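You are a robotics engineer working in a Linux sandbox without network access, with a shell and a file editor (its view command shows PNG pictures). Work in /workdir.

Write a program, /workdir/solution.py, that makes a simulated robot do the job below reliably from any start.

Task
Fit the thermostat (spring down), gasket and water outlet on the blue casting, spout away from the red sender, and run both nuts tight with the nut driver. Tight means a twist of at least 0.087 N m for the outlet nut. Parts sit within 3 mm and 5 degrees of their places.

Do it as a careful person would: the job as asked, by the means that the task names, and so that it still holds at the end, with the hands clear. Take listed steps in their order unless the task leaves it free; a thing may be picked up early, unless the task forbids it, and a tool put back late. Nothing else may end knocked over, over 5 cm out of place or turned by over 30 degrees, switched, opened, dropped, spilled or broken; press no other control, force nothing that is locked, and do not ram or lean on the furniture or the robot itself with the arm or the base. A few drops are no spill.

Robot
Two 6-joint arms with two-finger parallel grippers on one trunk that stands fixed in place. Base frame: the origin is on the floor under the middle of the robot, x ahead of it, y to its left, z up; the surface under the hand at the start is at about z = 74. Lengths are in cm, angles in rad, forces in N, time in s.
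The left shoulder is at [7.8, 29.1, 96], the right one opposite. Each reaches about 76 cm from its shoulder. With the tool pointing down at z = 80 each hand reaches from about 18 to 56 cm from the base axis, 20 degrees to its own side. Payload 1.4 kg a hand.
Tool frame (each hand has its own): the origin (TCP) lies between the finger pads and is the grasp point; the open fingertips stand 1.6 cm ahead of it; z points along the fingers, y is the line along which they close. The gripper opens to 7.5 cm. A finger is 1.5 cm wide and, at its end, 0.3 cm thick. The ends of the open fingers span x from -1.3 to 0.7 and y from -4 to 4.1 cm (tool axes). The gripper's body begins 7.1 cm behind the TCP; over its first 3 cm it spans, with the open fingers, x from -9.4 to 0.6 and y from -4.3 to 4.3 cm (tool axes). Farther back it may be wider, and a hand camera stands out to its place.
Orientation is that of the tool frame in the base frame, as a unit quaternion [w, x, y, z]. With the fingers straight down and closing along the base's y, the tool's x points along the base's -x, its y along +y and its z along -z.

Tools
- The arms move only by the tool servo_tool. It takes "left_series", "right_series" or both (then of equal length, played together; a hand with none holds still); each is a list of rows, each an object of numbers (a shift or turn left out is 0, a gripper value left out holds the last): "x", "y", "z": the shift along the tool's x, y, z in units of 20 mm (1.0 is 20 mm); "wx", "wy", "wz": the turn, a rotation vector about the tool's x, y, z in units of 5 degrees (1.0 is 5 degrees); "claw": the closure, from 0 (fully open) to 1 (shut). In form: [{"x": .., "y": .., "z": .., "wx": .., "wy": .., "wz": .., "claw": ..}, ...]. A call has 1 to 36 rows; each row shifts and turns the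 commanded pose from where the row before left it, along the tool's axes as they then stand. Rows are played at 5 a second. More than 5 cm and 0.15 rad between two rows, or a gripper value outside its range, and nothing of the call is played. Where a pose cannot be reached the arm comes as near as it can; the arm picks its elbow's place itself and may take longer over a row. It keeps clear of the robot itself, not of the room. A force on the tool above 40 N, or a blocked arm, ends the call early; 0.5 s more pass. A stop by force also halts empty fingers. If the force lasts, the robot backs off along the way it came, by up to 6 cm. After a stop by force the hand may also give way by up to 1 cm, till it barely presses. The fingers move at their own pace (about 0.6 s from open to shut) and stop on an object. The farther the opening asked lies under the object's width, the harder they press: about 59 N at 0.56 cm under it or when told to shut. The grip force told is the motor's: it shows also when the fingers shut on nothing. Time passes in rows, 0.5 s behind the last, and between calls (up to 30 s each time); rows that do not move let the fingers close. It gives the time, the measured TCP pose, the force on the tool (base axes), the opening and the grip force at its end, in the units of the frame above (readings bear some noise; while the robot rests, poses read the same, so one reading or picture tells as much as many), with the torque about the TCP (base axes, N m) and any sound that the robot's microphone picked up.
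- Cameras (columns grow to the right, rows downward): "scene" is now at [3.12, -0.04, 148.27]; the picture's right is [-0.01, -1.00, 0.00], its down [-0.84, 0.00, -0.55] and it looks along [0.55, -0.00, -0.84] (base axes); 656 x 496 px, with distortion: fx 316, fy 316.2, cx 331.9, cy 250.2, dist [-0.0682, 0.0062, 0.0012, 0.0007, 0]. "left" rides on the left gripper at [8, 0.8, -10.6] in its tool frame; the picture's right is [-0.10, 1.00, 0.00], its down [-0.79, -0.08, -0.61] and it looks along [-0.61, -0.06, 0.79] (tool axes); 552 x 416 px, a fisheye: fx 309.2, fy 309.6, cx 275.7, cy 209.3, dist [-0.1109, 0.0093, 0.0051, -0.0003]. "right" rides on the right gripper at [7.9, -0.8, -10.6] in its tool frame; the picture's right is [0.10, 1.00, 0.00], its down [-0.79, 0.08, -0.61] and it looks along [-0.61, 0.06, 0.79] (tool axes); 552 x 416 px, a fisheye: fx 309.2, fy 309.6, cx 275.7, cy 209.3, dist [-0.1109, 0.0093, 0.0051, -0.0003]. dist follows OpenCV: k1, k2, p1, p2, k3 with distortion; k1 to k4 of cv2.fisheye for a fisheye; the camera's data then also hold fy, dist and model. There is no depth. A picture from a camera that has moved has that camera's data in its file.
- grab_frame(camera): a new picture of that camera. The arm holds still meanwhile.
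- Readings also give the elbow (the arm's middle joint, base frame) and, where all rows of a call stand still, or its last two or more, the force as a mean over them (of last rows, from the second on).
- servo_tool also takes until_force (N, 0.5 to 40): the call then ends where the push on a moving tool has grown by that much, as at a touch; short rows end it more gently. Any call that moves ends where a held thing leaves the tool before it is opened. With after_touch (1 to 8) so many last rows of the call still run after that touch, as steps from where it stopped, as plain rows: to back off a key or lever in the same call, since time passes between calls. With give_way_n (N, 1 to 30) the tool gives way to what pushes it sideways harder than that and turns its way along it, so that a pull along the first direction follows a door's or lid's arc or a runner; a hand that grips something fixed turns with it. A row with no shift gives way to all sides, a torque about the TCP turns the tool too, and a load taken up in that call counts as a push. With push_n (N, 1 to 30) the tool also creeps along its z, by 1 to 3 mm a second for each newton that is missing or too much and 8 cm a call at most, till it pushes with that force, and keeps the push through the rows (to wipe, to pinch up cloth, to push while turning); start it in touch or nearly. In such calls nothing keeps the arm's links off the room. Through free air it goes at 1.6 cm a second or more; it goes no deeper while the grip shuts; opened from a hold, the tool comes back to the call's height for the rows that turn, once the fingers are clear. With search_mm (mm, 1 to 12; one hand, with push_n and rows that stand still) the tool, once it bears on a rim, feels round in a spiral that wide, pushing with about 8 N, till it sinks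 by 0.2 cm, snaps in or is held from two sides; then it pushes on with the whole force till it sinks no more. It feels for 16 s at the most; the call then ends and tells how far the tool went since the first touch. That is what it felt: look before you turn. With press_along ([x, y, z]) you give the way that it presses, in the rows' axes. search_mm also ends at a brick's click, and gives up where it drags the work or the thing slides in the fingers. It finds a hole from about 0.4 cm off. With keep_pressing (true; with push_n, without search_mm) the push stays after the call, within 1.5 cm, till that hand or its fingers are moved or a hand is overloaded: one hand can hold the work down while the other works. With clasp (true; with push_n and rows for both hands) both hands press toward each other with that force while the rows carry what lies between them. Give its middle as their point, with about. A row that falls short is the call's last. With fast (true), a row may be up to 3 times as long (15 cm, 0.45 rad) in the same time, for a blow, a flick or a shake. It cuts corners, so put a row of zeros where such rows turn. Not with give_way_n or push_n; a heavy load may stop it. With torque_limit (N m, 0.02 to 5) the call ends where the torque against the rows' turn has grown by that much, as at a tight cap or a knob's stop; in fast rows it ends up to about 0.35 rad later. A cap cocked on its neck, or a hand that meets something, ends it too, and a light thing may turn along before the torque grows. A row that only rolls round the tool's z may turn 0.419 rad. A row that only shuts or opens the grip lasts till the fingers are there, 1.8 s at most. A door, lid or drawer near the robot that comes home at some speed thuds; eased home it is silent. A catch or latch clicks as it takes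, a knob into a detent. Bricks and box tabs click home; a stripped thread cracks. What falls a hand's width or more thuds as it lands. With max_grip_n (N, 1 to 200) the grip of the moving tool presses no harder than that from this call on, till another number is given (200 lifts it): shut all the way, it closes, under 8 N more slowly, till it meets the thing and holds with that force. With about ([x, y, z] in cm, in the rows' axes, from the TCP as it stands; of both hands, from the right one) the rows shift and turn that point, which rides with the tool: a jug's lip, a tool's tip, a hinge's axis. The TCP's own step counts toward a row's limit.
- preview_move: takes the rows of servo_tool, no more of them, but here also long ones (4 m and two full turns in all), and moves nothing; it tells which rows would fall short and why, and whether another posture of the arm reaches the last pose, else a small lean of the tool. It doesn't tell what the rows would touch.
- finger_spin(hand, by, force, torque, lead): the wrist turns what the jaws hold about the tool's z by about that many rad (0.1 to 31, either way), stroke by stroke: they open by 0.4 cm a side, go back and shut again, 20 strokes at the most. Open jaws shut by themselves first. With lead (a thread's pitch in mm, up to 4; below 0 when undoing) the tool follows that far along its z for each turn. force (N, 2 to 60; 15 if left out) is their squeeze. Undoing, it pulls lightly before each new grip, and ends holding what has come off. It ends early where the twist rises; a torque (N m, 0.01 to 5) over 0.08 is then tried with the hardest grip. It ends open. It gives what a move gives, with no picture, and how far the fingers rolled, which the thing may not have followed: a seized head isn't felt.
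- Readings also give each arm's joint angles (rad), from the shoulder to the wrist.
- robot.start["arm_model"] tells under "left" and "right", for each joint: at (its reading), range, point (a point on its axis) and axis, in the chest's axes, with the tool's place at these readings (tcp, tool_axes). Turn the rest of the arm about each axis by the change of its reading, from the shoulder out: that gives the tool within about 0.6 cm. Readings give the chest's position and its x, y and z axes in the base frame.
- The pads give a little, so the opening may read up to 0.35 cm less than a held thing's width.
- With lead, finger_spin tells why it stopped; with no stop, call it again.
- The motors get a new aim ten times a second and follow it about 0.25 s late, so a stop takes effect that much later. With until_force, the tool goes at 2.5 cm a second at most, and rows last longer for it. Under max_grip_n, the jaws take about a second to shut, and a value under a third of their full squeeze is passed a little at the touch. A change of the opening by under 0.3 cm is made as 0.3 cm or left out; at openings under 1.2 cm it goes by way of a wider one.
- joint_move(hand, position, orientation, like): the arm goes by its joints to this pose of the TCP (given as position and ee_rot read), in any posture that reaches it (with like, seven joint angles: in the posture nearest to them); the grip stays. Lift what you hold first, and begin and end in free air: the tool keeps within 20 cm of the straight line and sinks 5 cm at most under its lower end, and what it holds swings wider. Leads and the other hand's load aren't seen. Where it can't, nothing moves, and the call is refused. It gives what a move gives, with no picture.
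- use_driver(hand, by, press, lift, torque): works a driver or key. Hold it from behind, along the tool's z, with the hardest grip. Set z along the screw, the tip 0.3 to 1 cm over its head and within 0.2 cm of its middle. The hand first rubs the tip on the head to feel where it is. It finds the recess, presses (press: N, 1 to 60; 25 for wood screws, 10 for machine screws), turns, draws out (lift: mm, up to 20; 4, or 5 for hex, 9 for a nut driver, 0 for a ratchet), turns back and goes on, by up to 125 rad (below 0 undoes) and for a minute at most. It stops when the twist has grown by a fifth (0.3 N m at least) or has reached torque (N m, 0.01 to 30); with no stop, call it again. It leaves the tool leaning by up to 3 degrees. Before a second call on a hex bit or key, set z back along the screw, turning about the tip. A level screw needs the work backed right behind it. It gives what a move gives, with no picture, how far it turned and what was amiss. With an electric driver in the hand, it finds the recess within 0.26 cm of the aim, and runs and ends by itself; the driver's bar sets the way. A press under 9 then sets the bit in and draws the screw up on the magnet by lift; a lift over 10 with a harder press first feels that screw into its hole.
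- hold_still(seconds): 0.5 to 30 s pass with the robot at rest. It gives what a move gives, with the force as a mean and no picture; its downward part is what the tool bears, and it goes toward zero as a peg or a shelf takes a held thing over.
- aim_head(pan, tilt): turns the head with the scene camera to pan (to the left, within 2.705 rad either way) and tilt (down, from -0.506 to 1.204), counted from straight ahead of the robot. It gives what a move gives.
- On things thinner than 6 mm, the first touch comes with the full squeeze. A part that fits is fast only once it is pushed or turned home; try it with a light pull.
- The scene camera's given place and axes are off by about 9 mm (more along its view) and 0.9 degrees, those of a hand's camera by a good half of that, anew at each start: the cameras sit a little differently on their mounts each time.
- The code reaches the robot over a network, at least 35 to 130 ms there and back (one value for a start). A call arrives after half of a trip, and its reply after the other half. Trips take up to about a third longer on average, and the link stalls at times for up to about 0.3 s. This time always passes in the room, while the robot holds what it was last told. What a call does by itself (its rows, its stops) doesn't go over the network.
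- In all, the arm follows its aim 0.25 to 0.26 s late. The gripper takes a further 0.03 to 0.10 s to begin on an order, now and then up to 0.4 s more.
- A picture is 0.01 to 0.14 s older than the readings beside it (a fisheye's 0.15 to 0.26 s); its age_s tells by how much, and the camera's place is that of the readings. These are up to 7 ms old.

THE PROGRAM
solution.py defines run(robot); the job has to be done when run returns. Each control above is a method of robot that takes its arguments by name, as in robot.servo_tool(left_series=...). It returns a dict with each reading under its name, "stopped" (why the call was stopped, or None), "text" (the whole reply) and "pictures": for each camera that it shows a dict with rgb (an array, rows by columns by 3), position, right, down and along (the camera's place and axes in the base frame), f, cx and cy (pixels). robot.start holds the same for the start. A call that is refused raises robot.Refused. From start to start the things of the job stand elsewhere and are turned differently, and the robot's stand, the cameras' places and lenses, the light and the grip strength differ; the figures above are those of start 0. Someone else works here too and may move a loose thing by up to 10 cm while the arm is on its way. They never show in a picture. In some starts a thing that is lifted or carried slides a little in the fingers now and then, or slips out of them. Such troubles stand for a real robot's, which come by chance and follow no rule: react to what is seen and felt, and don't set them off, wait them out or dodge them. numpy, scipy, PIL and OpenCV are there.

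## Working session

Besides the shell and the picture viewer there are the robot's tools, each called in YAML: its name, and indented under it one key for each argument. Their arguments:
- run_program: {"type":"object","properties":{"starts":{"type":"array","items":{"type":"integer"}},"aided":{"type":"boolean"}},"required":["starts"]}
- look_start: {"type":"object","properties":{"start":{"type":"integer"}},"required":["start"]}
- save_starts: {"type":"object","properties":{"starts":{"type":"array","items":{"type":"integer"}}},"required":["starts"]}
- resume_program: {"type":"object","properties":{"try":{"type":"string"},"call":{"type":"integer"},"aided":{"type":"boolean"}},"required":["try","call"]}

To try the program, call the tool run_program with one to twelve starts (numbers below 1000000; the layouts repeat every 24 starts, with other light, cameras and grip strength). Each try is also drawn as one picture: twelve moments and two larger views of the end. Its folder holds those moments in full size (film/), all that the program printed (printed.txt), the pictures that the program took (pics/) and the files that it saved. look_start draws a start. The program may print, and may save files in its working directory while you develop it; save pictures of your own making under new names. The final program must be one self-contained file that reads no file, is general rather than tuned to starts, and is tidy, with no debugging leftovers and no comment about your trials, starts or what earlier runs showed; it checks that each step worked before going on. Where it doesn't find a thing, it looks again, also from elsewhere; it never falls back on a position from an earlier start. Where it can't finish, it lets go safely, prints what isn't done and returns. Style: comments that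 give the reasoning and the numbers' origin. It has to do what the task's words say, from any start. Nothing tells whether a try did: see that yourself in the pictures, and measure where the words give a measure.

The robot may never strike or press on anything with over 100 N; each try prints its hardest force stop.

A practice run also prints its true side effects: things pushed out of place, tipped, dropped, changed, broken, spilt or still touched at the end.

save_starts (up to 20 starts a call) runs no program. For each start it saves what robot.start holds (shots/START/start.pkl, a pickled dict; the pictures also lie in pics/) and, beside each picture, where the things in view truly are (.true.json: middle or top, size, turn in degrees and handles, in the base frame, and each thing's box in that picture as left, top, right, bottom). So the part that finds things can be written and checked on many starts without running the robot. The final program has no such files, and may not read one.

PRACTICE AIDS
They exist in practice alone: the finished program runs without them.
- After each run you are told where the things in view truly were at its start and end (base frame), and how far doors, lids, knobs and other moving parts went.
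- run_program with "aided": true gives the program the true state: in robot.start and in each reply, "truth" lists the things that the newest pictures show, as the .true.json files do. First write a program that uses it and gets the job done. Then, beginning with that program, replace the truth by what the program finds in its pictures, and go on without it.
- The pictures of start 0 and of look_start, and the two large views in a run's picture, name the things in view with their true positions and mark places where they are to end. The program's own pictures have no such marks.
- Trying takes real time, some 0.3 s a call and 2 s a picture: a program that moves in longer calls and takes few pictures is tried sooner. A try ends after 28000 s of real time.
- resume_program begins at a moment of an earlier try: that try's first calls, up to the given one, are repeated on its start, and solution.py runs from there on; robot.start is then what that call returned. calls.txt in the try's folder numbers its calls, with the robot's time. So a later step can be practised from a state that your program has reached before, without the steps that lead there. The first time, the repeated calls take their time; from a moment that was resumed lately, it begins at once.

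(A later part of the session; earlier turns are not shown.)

```bash
cd /workdir && cut -c1-170 runs/061_start109/log.txt | grep -v "look jump" | tail -n +8
```

```text
[32]  pick thermostat True 2.97
[34]   held [-16.34   5.66  -1.93] y-100 t54.8 m 0.93 0.93 dg [ 0.01 -0.01 -0.02] F [-3.5  5.1  0.3]  true [-16.2   6.2  -2.4] y114 t54
[36]   held [-16.24   5.93  -3.77] y-100 t55.3 m 0.93 0.93 dg [ 0.01 -0.   -0.  ] F [ 0.1 -2.7  0.3]  true [-16.1   6.5  -4.3] y114 t55
[43]  spot thermostat [-16.14   5.96  -4.72] y-105 t56.0  true [-15.9   6.5  -5.1] y119 t56
UPSET thermostat [-16.     6.    -4.72] y-100 t56.0
== up call 44
[44]  FIND thermostat
[46]  spot thermostat [-16.08   5.94  -4.72] y-105 t55.9  true [-15.9   6.5  -5.1] y119 t56
[48]  spot thermostat [-16.09   5.93  -4.72] y-105 t55.7  true [-15.9   6.5  -5.1] y119 t56
[48]  plan thermostat left pen 0.0 lean 34 q [-15.  39.  33. -73. -35.  89.] -> [ -41.   23.   52. -120.   -5.    6.] goal
[50]  spot thermostat [-16.13   5.97  -4.72] y-105 t55.9  true [-15.9   6.5  -5.1] y119 t56
[50]  plan thermostat left pen 0.0 lean 34 q [-14.  38.  34. -73. -35.  88.] -> [ -41.   23.   53. -120.   -5.    6.] goal
[53]  pick thermostat False 4.2
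[53]  plan thermostat left pen 0.0 lean 34 q [-14.  38.  34. -73. -35.  88.] -> [ -41.   22.   53. -120.   -5.    6.] goal
[55]  spot thermostat [-19.86   5.76  -4.71] y-121 t55.9  true [-19.4   6.2  -5.1] y-153 t56
[55]  plan thermostat left pen 0.0 lean 34 q [-20.  47.  16. -48. -31.  58.] -> [ -45.   22.   52. -119.   -1.   -6.] goal
[57]  spot thermostat [-19.87   5.71  -4.71] y-121 t55.6  true [-19.4   6.2  -5.1] y-153 t56
[57]  plan thermostat left pen 0.0 lean 34 q [-20.  47.  16. -48. -31.  58.] -> [ -45.   22.   52. -119.   -1.   -6.] goal
[60]  pick thermostat False 4.14
[60]  plan thermostat left pen 0.0 lean 34 q [-20.  47.  16. -48. -31.  58.] -> [ -45.   22.   52. -119.   -1.   -6.] goal
[62]  spot thermostat [-20.94   5.16  -4.69] y-117 t55.5  true [-20.5   5.7  -5.1] y-135 t56
[62]  plan thermostat left pen 0.0 lean 37 q [-20.  48.  17. -45. -31.  72.] -> [ -45.   22.   52. -119.   -1.   -6.] goal
[70]  closed thermostat left open 2.51 w 2.55 F [ 2.2 -0.1 -0.9] off [ 0.06 -0.03 -0.01]
[72]   held [-21.91   4.9   -0.2 ] y-113 t55.6 m 0.91 0.92 dg [-0.16 -0.03  0.23] F [ 0.7  0.2 -3. ]  true [-21.6   5.4  -0.8] y-132 t56
[72]  pick thermostat True 2.51
[74]   held [-16.57   1.95  -2.14] y139 t132.2 m 0.87 0.87 dg [-0.01  0.01  0.01] F [-0.2 -0.2  1.9]  true [-16.1   1.5  -1.7] y143 t132
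[76]   held [-16.35   1.86  -3.95] y138 t132.2 m 0.88 0.87 dg [-0.01  0.    0.  ] F [-2.2  1.7  2.6]  true [-15.9   1.4  -3.5] y143 t132
[83]  spot thermostat [-17.13   2.42  -5.86] y8 t1.4  true [-16.9   2.4  -5.2] y150 t180
UPSET thermostat [-16.     2.    -4.92] y138 t132.5
== up call 84
== 0 fitting the thermostat call 84 t=177 real 215
[84]  FIND thermostat
[86]  spot thermostat [-17.21   2.55  -5.48] y-47 t139.8  true [-16.9   2.4  -5.2] y150 t180
[88]  spot thermostat [-16.95   2.33  -5.79] y-173 t179.7  true [-16.9   2.4  -5.2] y150 t180
[88]  plan thermostat right pen 3.0 lean 45 q [  31.   45.   26.  -86.   42. -113.] -> [  30.   41.   45. -137.   42.  -24.] STOP [-15.19   0.81  -4.33] y45 t86.0
[91]  spot thermostat [-17.01   2.42  -5.74] y145 t179.8  true [-16.9   2.4  -5.2] y150 t180
[91]  plan thermostat right pen 3.0 lean 45 q [ 31.  52.  10. -64.  45. -94.] -> [  36.   35.   46. -131.   28.  -16.] STOP [-15.19   0.81  -4.33] y45 t86.0
[95]  closed thermostat right open 0.07 w 2.55 F [ 2.7 -0.2  9.7] off [0.7  0.67 1.1 ]
[97]  pick thermostat False 4.14
[97]  plan thermostat right pen 3.0 lean 45 q [ 31.  53.   9. -63.  45. -93.] -> [  36.   35.   46. -131.   28.  -16.] STOP [-15.19   0.81  -4.33] y45 t86.0
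[99]  spot thermostat [-16.49   3.69  -5.48] y-148 t149.6  true [-16.4   3.9  -5.2] y-162 t180
[99]  plan thermostat left pen 3.0 lean 24 q [-34.  57. -16. -18.  -4.  77.] -> [-56.  47.  -1. -43.  23.   2.] STOP [-16.     2.    -5.23] y105 t146.0
[102]  spot thermostat [-16.63   3.49  -5.58] y-159 t133.0  true [-16.4   3.9  -5.2] y-162 t180
[102]  plan thermostat left pen 3.0 lean 39 q [-25.  59.  -8. -24. -29.  79.] -> [ -19.   53.   53. -166.  -56.   46.] STOP [-15.19   1.19  -4.39] y13 t79.0
[104]  spot thermostat [-16.34   3.68  -5.53] y-84 t147.5  true [-16.4   3.9  -5.2] y-162 t180
  FAIL the thermostat can't be reached as it lies
[107]  FIND thermostat
[109]  spot thermostat [-16.72   4.16  -5.43] y-39 t139.2  true [-16.4   3.9  -5.2] y-162 t180
[111]  spot thermostat [-16.7    4.17  -5.43] y-44 t139.2  true [-16.4   3.9  -5.2] y-162 t180
[111]  plan thermostat left pen 3.0 lean 19 q [-43.  57. -17. -22.  -0.  -2.] -> [ -37.   24.   60. -133.  -18.  -16.] STOP [-15.7    1.49  -4.48] y-60 t71.0
[113]  spot thermostat [-16.48   4.01  -5.87] y-108 t169.0  true [-16.4   3.9  -5.2] y-162 t180
[113]  plan thermostat left pen 3.0 lean 35 q [-57.  64. -22. -17.  22. -32.] -> [ -35.   40.   70. -169.  -32.  -71.] STOP [-16.3    0.9   -4.33] y-105 t86.0
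[115]  spot thermostat [-16.53   3.89  -5.6 ] y-9 t179.4  true [-16.4   3.9  -5.2] y-162 t180
[115]  plan thermostat right pen 3.0 lean 45 q [  32.   52.   10.  -68.   45. -100.] -> [  45.   32.   44. -125.   10.  -10.] STOP [-15.19   2.81  -4.33] y45 t86.0
[118]  spot thermostat [-16.49   3.95  -5.6 ] y-6 t179.5  true [-16.4   3.9  -5.2] y-162 t180
[118]  plan thermostat right pen 3.0 lean 45 q [  32.   52.   10.  -69.   46. -101.] -> [  46.   32.   44. -125.   11.  -10.] STOP [-15.19   2.81  -4.33] y45 t86.0
[125] STOPPED stopped in row 2 (right hand): the force on the tool passed its limit at 41 N (the readings are from after the stop); the commanded pose is now the measured
[125] TEXT stops so far: 1, the hardest at 41 N
stopped in row 2 (right hand): the force on the tool passed its limit at 41 N (the readings are from after the stop); the commanded pose is now the measured one
  FAIL the right arm was stopped: stopped in row 2 (right hand): the force on the tool passed its limit at 41 N (the readings are from after the stop); the commanded pose
[129] TEXT stops so far: 1, the hardest at 41 N
[129]  plan thermostat right pen 3.0 lean 45 q [  33.   52.   11.  -70.   45. -102.] -> [  46.   32.   44. -125.   11.  -10.] STOP [-15.19   2.81  -4.33] y45 t86.0
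[130] TEXT stops so far: 1, the hardest at 41 N
[131]  spot thermostat [-16.49   3.95  -5.62] y-48 t179.4  true [-16.4   3.9  -5.2] y-162 t180
[131]  plan thermostat right pen 3.0 lean 46 q [  32.   51.   12.  -71.   46. -102.] -> [  46.   32.   44. -125.   11.  -10.] STOP [-15.19   2.81  -4.33] y45 t86.0
[132] TEXT stops so far: 1, the hardest at 41 N
[134] TEXT stops so far: 1, the hardest at 41 N
[135] TEXT stops so far: 1, the hardest at 41 N
[135]  closed thermostat right open 0.0 w 2.55 F [-1.7 -2.5 12.2] off [0.64 0.47 1.  ]
[136] TEXT stops so far: 1, the hardest at 41 N
[137] TEXT stops so far: 1, the hardest at 41 N
[137]  pick thermostat False 4.14
[137]  plan thermostat right pen 3.0 lean 46 q [  32.   51.   12.  -72.   45. -103.] -> [  46.   32.   44. -125.   11.  -10.] STOP [-15.19   2.81  -4.33] y45 t86.0
[138] TEXT stops so far: 1, the hardest at 41 N
[139]  spot thermostat [-16.34   5.24  -5.26] y-111 t145.7  true [-16.4   5.6  -5.2] y-167 t180
  FAIL the thermostat can't be reached as it lies
[142] TEXT stops so far: 1, the hardest at 41 N
[142]  FIND thermostat
[143] TEXT stops so far: 1, the hardest at 41 N
[144] TEXT stops so far: 1, the hardest at 41 N
[145]  spot thermostat [-16.59   5.78  -5.53] y-54 t141.7  true [-16.4   5.6  -5.2] y-167 t180
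[146] TEXT stops so far: 1, the hardest at 41 N
[147]  spot thermostat [-16.55   5.7   -5.78] y-47 t141.6  true [-16.4   5.6  -5.2] y-167 t180
[147]  plan thermostat left pen 3.0 lean 22 q [-40.  58. -17. -21.  -2.  -3.] -> [ -37.   24.   60. -133.  -18.  -16.] STOP [-15.7    1.49  -4.48] y-60 t71.0
[148] TEXT stops so far: 1, the hardest at 41 N
[149]  spot thermostat [-16.55   5.89  -5.49] y-69 t150.5  true [-16.4   5.6  -5.2] y-167 t180
[149]  plan thermostat left pen 3.0 lean 17 q [-39.  53. -11. -27.  -4.  -9.] -> [ -44.   22.   61. -134.   -1.   -1.] STOP [-15.19   1.19  -4.33] y-45 t86.0
[150] TEXT stops so far: 1, the hardest at 41 N
[152] TEXT stops so far: 1, the hardest at 41 N
[152]  pick thermostat False 4.2
[152]  plan thermostat left pen 3.0 lean 17 q [-39.  53. -11. -27.  -4.  -9.] -> [ -44.   22.   61. -134.   -1.   -1.] STOP [-15.19   1.19  -4.33] y-45 t86.0
[153] TEXT stops so far: 1, the hardest at 41 N
[154]  spot thermostat None  true [-16.4   5.6  -5.2] y-167 t180
[154]  FIND thermostat
[155] TEXT stops so far: 1, the hardest at 41 N
[156]  spot thermostat [-16.67   5.94  -4.7 ] y-1 t7.9  true [-16.4   5.6  -5.2] y-167 t180
[157] TEXT stops so far: 1, the hardest at 41 N
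[158]  spot thermostat [-16.51   5.67  -5.61] y-7 t0.9  true [-16.4   5.6  -5.2] y-167 t180
[158]  plan thermostat left pen 0.0 lean 29 q [-41.  20.  47. -98.   2.   3.] -> [-34.  41.  -4. -69.   1.   2.] goal
[159] TEXT stops so far: 1, the hardest at 41 N
[160]  spot thermostat [-16.59   5.72  -5.77] y-8 t2.3  true [-16.4   5.6  -5.2] y-167 t180
[160]  plan thermostat left pen 0.0 lean 28 q [-40.  21.  45. -95.   1.   2.] -> [-33.  41.  -4. -69.   1.   3.] goal
[161] TEXT stops so far: 1, the hardest at 41 N
[163] TEXT stops so far: 1, the hardest at 41 N
[164] TEXT stops so far: 1, the hardest at 41 N
[165] TEXT stops so far: 1, the hardest at 41 N
[166] TEXT stops so far: 1, the hardest at 41 N
[166]  closed thermostat left open 2.44 w 3.1 F [ 1.2 -0.4  3.5] off [ 0.07 -0.17  0.08]
[167] TEXT stops so far: 1, the hardest at 41 N
[168] TEXT stops so far: 1, the hardest at 41 N
[168]  pick thermostat False 4.75
[168]  plan thermostat left pen 0.0 lean 20 q [-40.  24.  37. -83.   0.   2.] -> [-33.  47. -17. -54.   1.   3.] goal
[169] TEXT stops so far: 1, the hardest at 41 N
[170]  spot thermostat [-16.02   5.27  -5.79] y-6 t2.1  true [-15.8   5.2  -5.2] y173 t180
[170]  plan thermostat left pen 0.0 lean 20 q [-40.  25.  35. -83.   1.   4.] -> [-33.  47. -17. -54.   1.   3.] goal
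[171] TEXT stops so far: 1, the hardest at 41 N
[173] TEXT stops so far: 1, the hardest at 41 N
[174] TEXT stops so far: 1, the hardest at 41 N
[175] TEXT stops so far: 1, the hardest at 41 N
[176] TEXT stops so far: 1, the hardest at 41 N
[177] TEXT stops so far: 1, the hardest at 41 N
[178] TEXT stops so far: 1, the hardest at 41 N
[178]  closed thermostat left open 2.46 w 3.1 F [-0.6 -0.1  4. ] off [-0.03  0.08  0.07]
[179] TEXT stops so far: 1, the hardest at 41 N
[180] TEXT stops so far: 1, the hardest at 41 N
[180]  pick thermostat False 4.66
[180]  plan thermostat left pen 0.0 lean 28 q [-39.  22.  43. -94.  -7. -12.] -> [-34.  41.  -4. -69.   1.   2.] goal
[181] TEXT stops so far: 1, the hardest at 41 N
[182]  spot thermostat [-15.7    5.04  -5.83] y-9 t1.6  true [-15.5   4.9  -5.2] y168 t180
[182]  plan thermostat left pen 0.0 lean 28 q [-38.  22.  43. -94.  -8. -15.] -> [-34.  41.  -4. -69.   1.   2.] goal
[183] TEXT stops so far: 1, the hardest at 41 N
[185] TEXT stops so far: 1, the hardest at 41 N
[186] TEXT stops so far: 1, the hardest at 41 N
[187] TEXT stops so far: 1, the hardest at 41 N
[188] TEXT stops so far: 1, the hardest at 41 N
[188]  closed thermostat left open 0.0 w 3.1 F [-2.4  2.2  1.5] off [ 0.05 -0.1   0.04]
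[189] TEXT stops so far: 1, the hardest at 41 N
[190] TEXT stops so far: 1, the hardest at 41 N
[190]  pick thermostat False 4.69
[190]  plan thermostat left pen 0.0 lean 21 q [-39.  26.  35. -82.  -6. -14.] -> [-33.  47. -17. -54.   1.   3.] goal
[191] TEXT stops so far: 1, the hardest at 41 N
[192]  spot thermostat [-14.04   2.65  -5.82] y-2 t1.7  true [-13.9   2.5  -5.2] y104 t180
[192]  plan thermostat left pen 0.0 lean 21 q [-41.  30.  27. -80.  -2.  -6.] -> [-34.  47. -17. -54.   1.   2.] goal
[193] TEXT stops so far: 1, the hardest at 41 N
[194]  spot thermostat [-14.04   2.59  -5.82] y1 t1.7  true [-13.9   2.5  -5.2] y104 t180
[194]  plan thermostat left pen 0.0 lean 21 q [-41.  30.  27. -80.  -1.  -3.] -> [-34.  47. -17. -54.   1.   2.] goal
[195] TEXT stops so far: 1, the hardest at 41 N
[197] TEXT stops so far: 1, the hardest at 41 N
[198] TEXT stops so far: 1, the hardest at 41 N
[199] TEXT stops so far: 1, the hardest at 41 N
[200] TEXT stops so far: 1, the hardest at 41 N
[201] TEXT stops so far: 1, the hardest at 41 N
[202] TEXT stops so far: 1, the hardest at 41 N
[202]  closed thermostat left open 0.0 w 3.1 F [0.4 0.  2.2] off [-0.27  0.15 -0.18]
[203] TEXT stops so far: 1, the hardest at 41 N
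[204] TEXT stops so far: 1, the hardest at 41 N
[204]  pick thermostat False 4.66
[204]  plan thermostat left pen 0.0 lean 21 q [-40.  30.  27. -79.  -7. -17.] -> [-34.  47. -17. -54.   1.   2.] goal
[205] TEXT stops so far: 1, the hardest at 41 N
[206]  spot thermostat [-12.83   1.01  -5.72] y9 t1.6  true [-12.7   0.8  -5.2] y125 t180
[206]  plan thermostat left pen 0.0 lean 28 q [-41.  29.  30. -90.  -5.  -9.] -> [-33.  41.  -4. -69.   1.   2.] goal
[207] TEXT stops so far: 1, the hardest at 41 N
[208]  spot thermostat [-12.84   0.95  -5.77] y10 t1.6  true [-12.7   0.8  -5.2] y125 t180
  FAIL the thermostat could not be taken
[210] TEXT stops so far: 1, the hardest at 41 N
[211]  plan thermostat left pen 0.0 lean 28 q [-41.  30.  30. -90.  -5.  -8.] -> [-34.  41.  -4. -69.   1.   2.] goal
[212] TEXT stops so far: 1, the hardest at 41 N
[213]  spot thermostat [-12.83   0.94  -5.79] y16 t1.7  true [-12.7   0.8  -5.2] y125 t180
[213]  plan thermostat left pen 0.0 lean 28 q [-42.  30.  31. -90.  -2.  -3.] -> [-34.  41.  -4. -69.   1.   2.] goal
[214] TEXT stops so far: 1, the hardest at 41 N
[216] TEXT stops so far: 1, the hardest at 41 N
[217] TEXT stops so far: 1, the hardest at 41 N
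[218] TEXT stops so far: 1, the hardest at 41 N
[219] TEXT stops so far: 1, the hardest at 41 N
[220] TEXT stops so far: 1, the hardest at 41 N
[220]  closed thermostat left open 2.46 w 3.1 F [-1.5  0.1  5.4] off [-0.37  0.14 -0.06]
[221] TEXT stops so far: 1, the hardest at 41 N
[222] TEXT stops so far: 1, the hardest at 41 N
[222]  pick thermostat False 4.66
[222]  plan thermostat left pen 0.0 lean 21 q [-42.  33.  22. -78.  -1.  -3.] -> [-34.  47. -17. -54.   1.   2.] goal
[223] TEXT stops so far: 1, the hardest at 41 N
[224]  spot thermostat [-12.86   0.42  -5.8 ] y13 t2.2  true [-12.7   0.4  -5.2] y135 t180
[224]  plan thermostat left pen 0.0 lean 20 q [-42.  34.  20. -76.  -2.  -5.] -> [-33.  47. -17. -54.   1.   2.] goal
[225] TEXT stops so far: 1, the hardest at 41 N
[227] TEXT stops so far: 1, the hardest at 41 N
[228] TEXT stops so far: 1, the hardest at 41 N
[229] TEXT stops so far: 1, the hardest at 41 N
[230] TEXT stops so far: 1, the hardest at 41 N
[231] TEXT stops so far: 1, the hardest at 41 N
[232] TEXT stops so far: 1, the hardest at 41 N
[232]  closed thermostat left open 2.44 w 3.1 F [-2.   1.3  5.9] off [0.05 0.09 0.14]
[233] TEXT stops so far: 1, the hardest at 41 N
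[234] TEXT stops so far: 1, the hardest at 41 N
[234]  pick thermostat False 4.75
[234]  plan thermostat left pen 0.0 lean 21 q [-41.  34.  19. -75.  -8. -19.] -> [-34.  47. -17. -54.   1.   2.] goal
< truncated lines 196-271 >
...the hardest at 41 N
[297]  plan thermostat left pen 0.0 lean 37 q [ -42.   29.   38. -105.   -6.   -7.] -> [-34.  36.   8. -83.   2.   2.] goal
[298] TEXT stops so far: 1, the hardest at 41 N
[299]  spot thermostat [-12.74  -1.1   -5.95] y14 t0.5  true [-12.7  -1.1  -5.2] y145 t180
[299]  plan thermostat left pen 0.0 lean 38 q [ -43.   29.   38. -106.   -2.   -3.] -> [-34.  36.   8. -83.   2.   2.] goal
[300] TEXT stops so far: 1, the hardest at 41 N
[302] TEXT stops so far: 1, the hardest at 41 N
[303] TEXT stops so far: 1, the hardest at 41 N
[304] TEXT stops so far: 1, the hardest at 41 N
[304]  closed thermostat left open 2.93 w 3.1 F [-1.8  2.1  5.3] off [ 0.09 -0.11  0.14]
[305] TEXT stops so far: 1, the hardest at 41 N
[306]   held [-13.02  -1.04  -1.65] y14 t0.9 m 0.70 0.69 0.71 dg [-0.1   0.21 -0.21] F [ 0.8 -2.3 -3.4]  true [-12.9  -1.1  -0.9] y149 t179
[306]  pick thermostat True 2.49
[307] TEXT stops so far: 1, the hardest at 41 N
[308]   held [-0.31 -0.05  5.14] y29 t0.4 m 0.74 0.75 0.75 dg [ 0.01 -0.02 -0.02] F [-0.4  0.2  1.9]  true [-0.2 -0.1  5.9] y163 t180
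[309] TEXT stops so far: 1, the hardest at 41 N
[310]   held [-0.09  0.    3.17] y30 t0.2 m 0.69 0.68 0.70 dg [ 0.01 -0.01 -0.01] F [ 0.6 -1.   2.6]  true [0. 0. 4.] y165 t180
[311] TEXT stops so far: 1, the hardest at 41 N
[312] TEXT stops so far: 1, the hardest at 41 N
[313] TEXT stops so far: 1, the hardest at 41 N
[314]   held [-0.09 -0.01  0.83] y30 t0.3 m 0.77 0.76 0.77 dg [-0.   -0.01  0.  ] F [-0.7 -0.4  0.4]  true [0.  0.  1.6] y165 t180
[315] TEXT stops so far: 1, the hardest at 41 N
[316] TEXT stops so far: 1, the hardest at 41 N
[317] TEXT stops so far: 1, the hardest at 41 N
[318] TEXT stops so far: 1, the hardest at 41 N
[318]  rubbed 0.4 7.5 [-0.06  0.08 -0.34] y30 t0.2
[319]   held [ 0.05 -0.01 -0.15] y30 t0.3 m 0.66 0.73 0.77 dg [0.   0.01 0.01] F [ 3.2 -2.3  7.5]  true [0.1 0.  0.6] y165 t180
[320] TEXT stops so far: 1, the hardest at 41 N
[321] TEXT stops so far: 1, the hardest at 41 N
[322] TEXT stops so far: 1, the hardest at 41 N
[324] TEXT stops so far: 1, the hardest at 41 N
  FAIL the thermostat is not in its place
[325]  check thermostat [ 0.07 -0.02 -0.11] y30 t2.9 m 0.80  true [0.1 0.  0.6] y165 t180
[327]  FIND thermostat
[328] TEXT stops so far: 1, the hardest at 41 N
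[329]  spot thermostat [ 0.27 -0.16 -0.2 ] y33 t0.1  true [0.1 0.  0.6] y165 t180
[330] TEXT stops so far: 1, the hardest at 41 N
[331]  spot thermostat [ 0.15 -0.08 -0.19] y30 t2.6  true [0.1 0.  0.6] y165 t180
[331]  plan thermostat left pen 0.0 lean 27 q [-30.  48. -18. -52. -20. -42.] -> [-34.  41.  -4. -69.   1.   2.] goal
[332] TEXT stops so far: 1, the hardest at 41 N
[333]  spot thermostat [ 0.1   0.04 -0.16] y33 t4.0  true [0.1 0.  0.6] y165 t180
[333]  plan thermostat left pen 0.0 lean 26 q [-31.  47. -17. -52. -17. -39.] -> [-33.  41.  -4. -69.   1.   2.] goal
[334] TEXT stops so far: 1, the hardest at 41 N
[336] TEXT stops so far: 1, the hardest at 41 N
[337] TEXT stops so far: 1, the hardest at 41 N
[338] TEXT stops so far: 1, the hardest at 41 N
[339] TEXT stops so far: 1, the hardest at 41 N
[340] TEXT stops so far: 1, the hardest at 41 N
[341] TEXT stops so far: 1, the hardest at 41 N
[341]  closed thermostat left open 2.42 w 3.1 F [ 3.8 -2.7  3.7] off [ 0.16 -0.16  0.32]
[342] TEXT stops so far: 1, the hardest at 41 N
[343] TEXT stops so far: 1, the hardest at 41 N
[343]  pick thermostat False 4.73
[343]  plan thermostat left pen 0.0 lean 34 q [-29.  43.  -7. -64. -22. -40.] -> [-34.  36.   7. -83.   2.   2.] goal
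[344] TEXT stops so far: 1, the hardest at 41 N
[345]  spot thermostat [ 0.07  0.06 -0.04] y26 t2.2  true [0.1 0.  0.6] y163 t180
[345]  plan thermostat left pen 0.0 lean 28 q [-31.  44. -12. -59. -15. -31.] -> [-33.  41.  -4. -69.   1.   2.] goal
[346] TEXT stops so far: 1, the hardest at 41 N
[348] TEXT stops so far: 1, the hardest at 41 N
[349] TEXT stops so far: 1, the hardest at 41 N
[350] TEXT stops so far: 1, the hardest at 41 N
[351] TEXT stops so far: 1, the hardest at 41 N
[352] TEXT stops so far: 1, the hardest at 41 N
[353] TEXT stops so far: 1, the hardest at 41 N
[353]  closed thermostat left open 2.49 w 3.1 F [ 5.1 -2.1  6.8] off [-0.07 -0.01  0.17]
[354] TEXT stops so far: 1, the hardest at 41 N
[355] TEXT stops so far: 1, the hardest at 41 N
[355]  pick thermostat False 4.69
[355]  plan thermostat left pen 0.0 lean 36 q [-29.  39.  -1. -72. -19. -30.] -> [-34.  36.   7. -83.   2.   2.] goal
[356] TEXT stops so far: 1, the hardest at 41 N
[357]  spot thermostat [-0.12  0.   -0.06] y28 t2.0  true [-0.1 -0.1  0.6] y165 t180
[357]  plan thermostat left pen 0.0 lean 36 q [-29.  39.  -0. -72. -19. -29.] -> [-34.  36.   7. -83.   2.   2.] goal
[358] TEXT stops so far: 1, the hardest at 41 N
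[360] TEXT stops so far: 1, the hardest at 41 N
[361] TEXT stops so far: 1, the hardest at 41 N
[362] TEXT stops so far: 1, the hardest at 41 N
[363] TEXT stops so far: 1, the hardest at 41 N
[364] TEXT stops so far: 1, the hardest at 41 N
[365] TEXT stops so far: 1, the hardest at 41 N
[365]  closed thermostat left open 2.49 w 3.1 F [-5.3  4.3  2.5] off [-0.03  0.16  0.2 ]
[366] TEXT stops so far: 1, the hardest at 41 N
[367] TEXT stops so far: 1, the hardest at 41 N
[367]  pick thermostat False 4.69
[367]  plan thermostat left pen 0.0 lean 36 q [-28.  43.  -7. -62. -27. -45.] -> [-34.  36.   8. -83.   2.   2.] goal
[368] TEXT stops so far: 1, the hardest at 41 N
[369]  spot thermostat [-0.12 -0.01 -0.05] y23 t1.8  true [-0.1 -0.1  0.6] y163 t180
[369]  plan thermostat left pen 0.0 lean 36 q [-27.  44. -10. -58. -29. -50.] -> [-34.  36.   7. -83.   2.   2.] goal
[370] TEXT stops so far: 1, the hardest at 41 N
[372] TEXT stops so far: 1, the hardest at 41 N
[373] TEXT stops so far: 1, the hardest at 41 N
[374] TEXT stops so far: 1, the hardest at 41 N
[374]  closed thermostat left open 2.51 w 3.1 F [ 4.3 -0.5  5.4] off [-0.09  0.37 -0.05]
[375] TEXT stops so far: 1, the hardest at 41 N
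[376] TEXT stops so far: 1, the hardest at 41 N
[376]  pick thermostat False 4.71
[376]  plan thermostat left pen 0.0 lean 43 q [-27.  37.   7. -82. -27. -33.] -> [-34.  33.  17. -97.   2.   2.] goal
[377] TEXT stops so far: 1, the hardest at 41 N
[378]  spot thermostat [-0.11  0.02 -0.05] y17 t1.9  true [ 0.  -0.2  0.6] y168 t180
[378]  plan thermostat left pen 0.0 lean 44 q [-29.  35.  12. -89. -20. -24.] -> [-34.  33.  17. -97.   2.   2.] goal
[379] TEXT stops so far: 1, the hardest at 41 N
[381] TEXT stops so far: 1, the hardest at 41 N
[382] TEXT stops so far: 1, the hardest at 41 N
[383] TEXT stops so far: 1, the hardest at 41 N
[384] TEXT stops so far: 1, the hardest at 41 N
[385] TEXT stops so far: 1, the hardest at 41 N
[386] TEXT stops so far: 1, the hardest at 41 N
[386]  closed thermostat left open 2.49 w 3.1 F [-0.9  3.8  7.5] off [-0.07  0.19  0.12]
[387] TEXT stops so far: 1, the hardest at 41 N
[388] TEXT stops so far: 1, the hardest at 41 N
[388]  pick thermostat False 4.69
[388]  plan thermostat left pen 0.0 lean 44 q [-32.  33.  16. -95.  -7. -10.] -> [-34.  33.  17. -97.   2.   2.] goal
[389] TEXT stops so far: 1, the hardest at 41 N
[390]  spot thermostat [-0.16 -0.01 -0.07] y15 t1.3  true [ 0.  -0.2  0.6] y167 t180
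[390]  plan thermostat left pen 0.0 lean 44 q [-34.  33.  17. -96.   3.   2.] -> [-34.  33.  17. -97.   2.   2.] goal
[391] TEXT stops so far: 1, the hardest at 41 N
[393] TEXT stops so far: 1, the hardest at 41 N
[394] TEXT stops so far: 1, the hardest at 41 N
[395] TEXT stops so far: 1, the hardest at 41 N
[396] TEXT stops so far: 1, the hardest at 41 N
[396]  closed thermostat left open 2.49 w 3.1 F [-4.7  3.3  3.9] off [ 0.27 -0.19  0.34]
[397] TEXT stops so far: 1, the hardest at 41 N
[398] TEXT stops so far: 1, the hardest at 41 N
[398]  pick thermostat False 4.69
[398]  plan thermostat left pen 0.0 lean 37 q [-37.  37.   5. -78.  13.  17.] -> [-34.  36.   8. -83.   2.   2.] goal
[399] TEXT stops so far: 1, the hardest at 41 N
[400]  spot thermostat [-0.02 -0.13 -0.07] y11 t2.6  true [ 0.  -0.2  0.6] y168 t180
[400]  plan thermostat left pen 0.0 lean 27 q [-36.  45. -14. -57.  15.  28.] -> [-34.  41.  -4. -69.   1.   3.] goal
[401] TEXT stops so far: 1, the hardest at 41 N
[403] TEXT stops so far: 1, the hardest at 41 N
[404] TEXT stops so far: 1, the hardest at 41 N
[405] TEXT stops so far: 1, the hardest at 41 N
[406] TEXT stops so far: 1, the hardest at 41 N
[407] TEXT stops so far: 1, the hardest at 41 N
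[408] TEXT stops so far: 1, the hardest at 41 N
[408]  closed thermostat left open 2.46 w 3.1 F [ 2.3 -2.7  4.1] off [ 0.01 -0.03  0.25]
[409] TEXT stops so far: 1, the hardest at 41 N
[410] TEXT stops so far: 1, the hardest at 41 N
[410]  pick thermostat False 4.66
  FAIL the thermostat could not be taken
[412] TEXT stops so far: 1, the hardest at 41 N
[413]  plan thermostat left pen 0.0 lean 35 q [-35.  39.   1. -75.  10.  14.] -> [-34.  36.   7. -83.   2.   2.] goal
[414] TEXT stops so far: 1, the hardest at 41 N
[415]  spot thermostat [ 0.04 -0.1  -0.06] y12 t2.8  true [ 0.1 -0.1  0.6] y168 t180
[415]  plan thermostat left pen 0.0 lean 35 q [-35.  38.   1. -75.   9.  14.] -> [-34.  36.   7. -83.   2.   2.] goal
[416] TEXT stops so far: 1, the hardest at 41 N
[418] TEXT stops so far: 1, the hardest at 41 N
[419] TEXT stops so far: 1, the hardest at 41 N
[420] TEXT stops so far: 1, the hardest at 41 N
[421] TEXT stops so far: 1, the hardest at 41 N
[421]  closed thermostat left open 2.46 w 3.1 F [-5.1  3.6  8.1] off [-0.22  0.13  0.15]
[422] TEXT stops so far: 1, the hardest at 41 N
[423] TEXT stops so far: 1, the hardest at 41 N
[423]  pick thermostat False 4.66
[423]  plan thermostat left pen 0.0 lean 35 q [-37.  40.  -2. -70.  19.  28.] -> [-34.  36.   7. -83.   2.   2.] goal
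[424] TEXT stops so far: 1, the hardest at 41 N
[425]  spot thermostat [-0.01 -0.1  -0.04] y15 t2.7  true [ 0.1 -0.1  0.6] y167 t180
[425]  plan thermostat left pen 0.0 lean 35 q [-38.  41.  -4. -68.  20.  31.] -> [-34.  36.   7. -83.   2.   2.] goal
[426] TEXT stops so far: 1, the hardest at 41 N
[428] TEXT stops so far: 1, the hardest at 41 N
[429] TEXT stops so far: 1, the hardest at 41 N
[430] TEXT stops so far: 1, the hardest at 41 N
[431] TEXT stops so far: 1, the hardest at 41 N
[432] TEXT stops so far: 1, the hardest at 41 N
[433] TEXT stops so far: 1, the hardest at 41 N
[433]  closed thermostat left open 2.49 w 3.1 F [-4.9  3.3  2.6] off [-0.04  0.12  0.19]
[434] TEXT stops so far: 1, the hardest at 41 N
[435] TEXT stops so far: 1, the hardest at 41 N
[435]  pick thermostat False 4.69
[435]  plan thermostat left pen 0.0 lean 28 q [-37.  49. -21. -47.  22.  47.] -> [-34.  41.  -4. -69.   1.   3.] goal
[436] TEXT stops so far: 1, the hardest at 41 N
[437]  spot thermostat [ 0.03 -0.1  -0.06] y21 t2.4  true [ 0.1 -0.1  0.6] y168 t180
[437]  plan thermostat left pen 0.0 lean 35 q [-40.  48. -17. -51.  31.  55.] -> [-34.  36.   7. -83.   2.   2.] goal
[438] TEXT stops so far: 1, the hardest at 41 N
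[440] TEXT stops so far: 1, the hardest at 41 N
[441] TEXT stops so far: 1, the hardest at 41 N
[442] TEXT stops so far: 1, the hardest at 41 N
[443] TEXT stops so far: 1, the hardest at 41 N
[444] TEXT stops so far: 1, the hardest at 41 N
[444]  closed thermostat left open 2.51 w 3.1 F [-4.6  1.   4.7] off [-0.24  0.1   0.13]
[445] TEXT stops so far: 1, the hardest at 41 N
[446] TEXT stops so far: 1, the hardest at 41 N
[446]  pick thermostat False 4.71
[446]  plan thermostat left pen 0.0 lean 28 q [-38.  51. -25. -43.  24.  55.] -> [-34.  41.  -4. -69.   1.   3.] goal
[447] TEXT stops so far: 1, the hardest at 41 N
[448]  spot thermostat [ 0.06 -0.08 -0.08] y18 t2.0  true [ 0.1 -0.1  0.6] y167 t180
[448]  plan thermostat left pen 0.0 lean 28 q [-37.  50. -22. -46.  22.  51.] -> [-33.  41.  -4. -69.   1.   3.] goal
[449] TEXT stops so far: 1, the hardest at 41 N
[451] TEXT stops so far: 1, the hardest at 41 N
[452] TEXT stops so far: 1, the hardest at 41 N
[453] TEXT stops so far: 1, the hardest at 41 N
[454] TEXT stops so far: 1, the hardest at 41 N
[454]  closed thermostat left open 2.44 w 3.1 F [-7.8  4.   4.1] off [-0.38 -0.02  0.17]
[455] TEXT stops so far: 1, the hardest at 41 N
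[456] TEXT stops so far: 1, the hardest at 41 N
[456]  pick thermostat False 4.75
[456]  plan thermostat left pen 0.0 lean 43 q [-42.  44.  -7. -63.  36.  51.] -> [-34.  33.  17. -97.   2.   2.] goal
[457] TEXT stops so far: 1, the hardest at 41 N
[458]  spot thermostat [ 0.05 -0.04 -0.1 ] y21 t1.9  true [0.2 0.  0.6] y168 t180
[458]  plan thermostat left pen 0.0 lean 43 q [-40.  39.   4. -77.  29.  37.] -> [-34.  33.  17. -97.   2.   2.] goal
[459] TEXT stops so far: 1, the hardest at 41 N
[461] TEXT stops so far: 1, the hardest at 41 N
[462] TEXT stops so far: 1, the hardest at 41 N
[463] TEXT stops so far: 1, the hardest at 41 N
[464] TEXT stops so far: 1, the hardest at 41 N
[465] TEXT stops so far: 1, the hardest at 41 N
[466] TEXT stops so far: 1, the hardest at 41 N
[466]  closed thermostat left open 2.49 w 3.1 F [ 2.9 -3.4  3.7] off [ 0.26 -0.1   0.26]
[467] TEXT stops so far: 1, the hardest at 41 N
[468] TEXT stops so far: 1, the hardest at 41 N
[468]  pick thermostat False 4.69
[468]  plan thermostat left pen 0.0 lean 43 q [-37.  35.  12. -88.  18.  22.] -> [-34.  33.  17. -97.   2.   2.] goal
[469] TEXT stops so far: 1, the hardest at 41 N
[470]  spot thermostat [-0.02  0.02 -0.14] y25 t1.8  true [0.2 0.  0.6] y168 t180
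[470]  plan thermostat left pen 0.0 lean 44 q [-38.  35.  11. -88.  21.  25.] -> [-34.  33.  17. -97.   2.   2.] goal
[471] TEXT stops so far: 1, the hardest at 41 N
[473] TEXT stops so far: 1, the hardest at 41 N
[474] TEXT stops so far: 1, the hardest at 41 N
[475] TEXT stops so far: 1, the hardest at 41 N
[476] TEXT stops so far: 1, the hardest at 41 N
[477] TEXT stops so far: 1, the hardest at 41 N
[478] TEXT stops so far: 1, the hardest at 41 N
[478]  closed thermostat left open 2.46 w 3.1 F [-6.   3.7  4.9] off [-0.    0.06  0.25]
[479] TEXT stops so far: 1, the hardest at 41 N
[480] TEXT stops so far: 1, the hardest at 41 N
[480]  pick thermostat False 4.66
[480]  plan thermostat left pen 0.0 lean 51 q [ -40.   34.   20. -101.   25.   24.] -> [ -34.   32.   26. -112.    3.    2.] goal
[481] TEXT stops so far: 1, the hardest at 41 N
[482]  spot thermostat [-0.18  0.07 -0.13] y22 t1.8  true [0.2 0.  0.6] y171 t180
[482]  plan thermostat right pen 0.0 lean 28 q [ 37.  50. -20. -57.  -0.   1.] -> [ 37.  49. -18. -60.  -3.  -5.] goal
[483] TEXT stops so far: 1, the hardest at 41 N
[484] TEXT stops so far: 1, the hardest at 41 N
[485]  spot thermostat [ 0.13  0.02 -0.15] y24 t1.7  true [0.2 0.  0.6] y171 t180
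  FAIL the thermostat could not be taken
[488] TEXT stops so far: 1, the hardest at 41 N
real 1209 cpu 170 {'cpu_costs': 58, 'cpu_plan': 67, 'cpu_travel': 3, 'cpu_look': 47, 'cpu_spot': 32, 'cpu_close_on': 1, 'cpu_lift': 0, 'cpu_pick': 22, 'cpu_find': 12, 'cp
```

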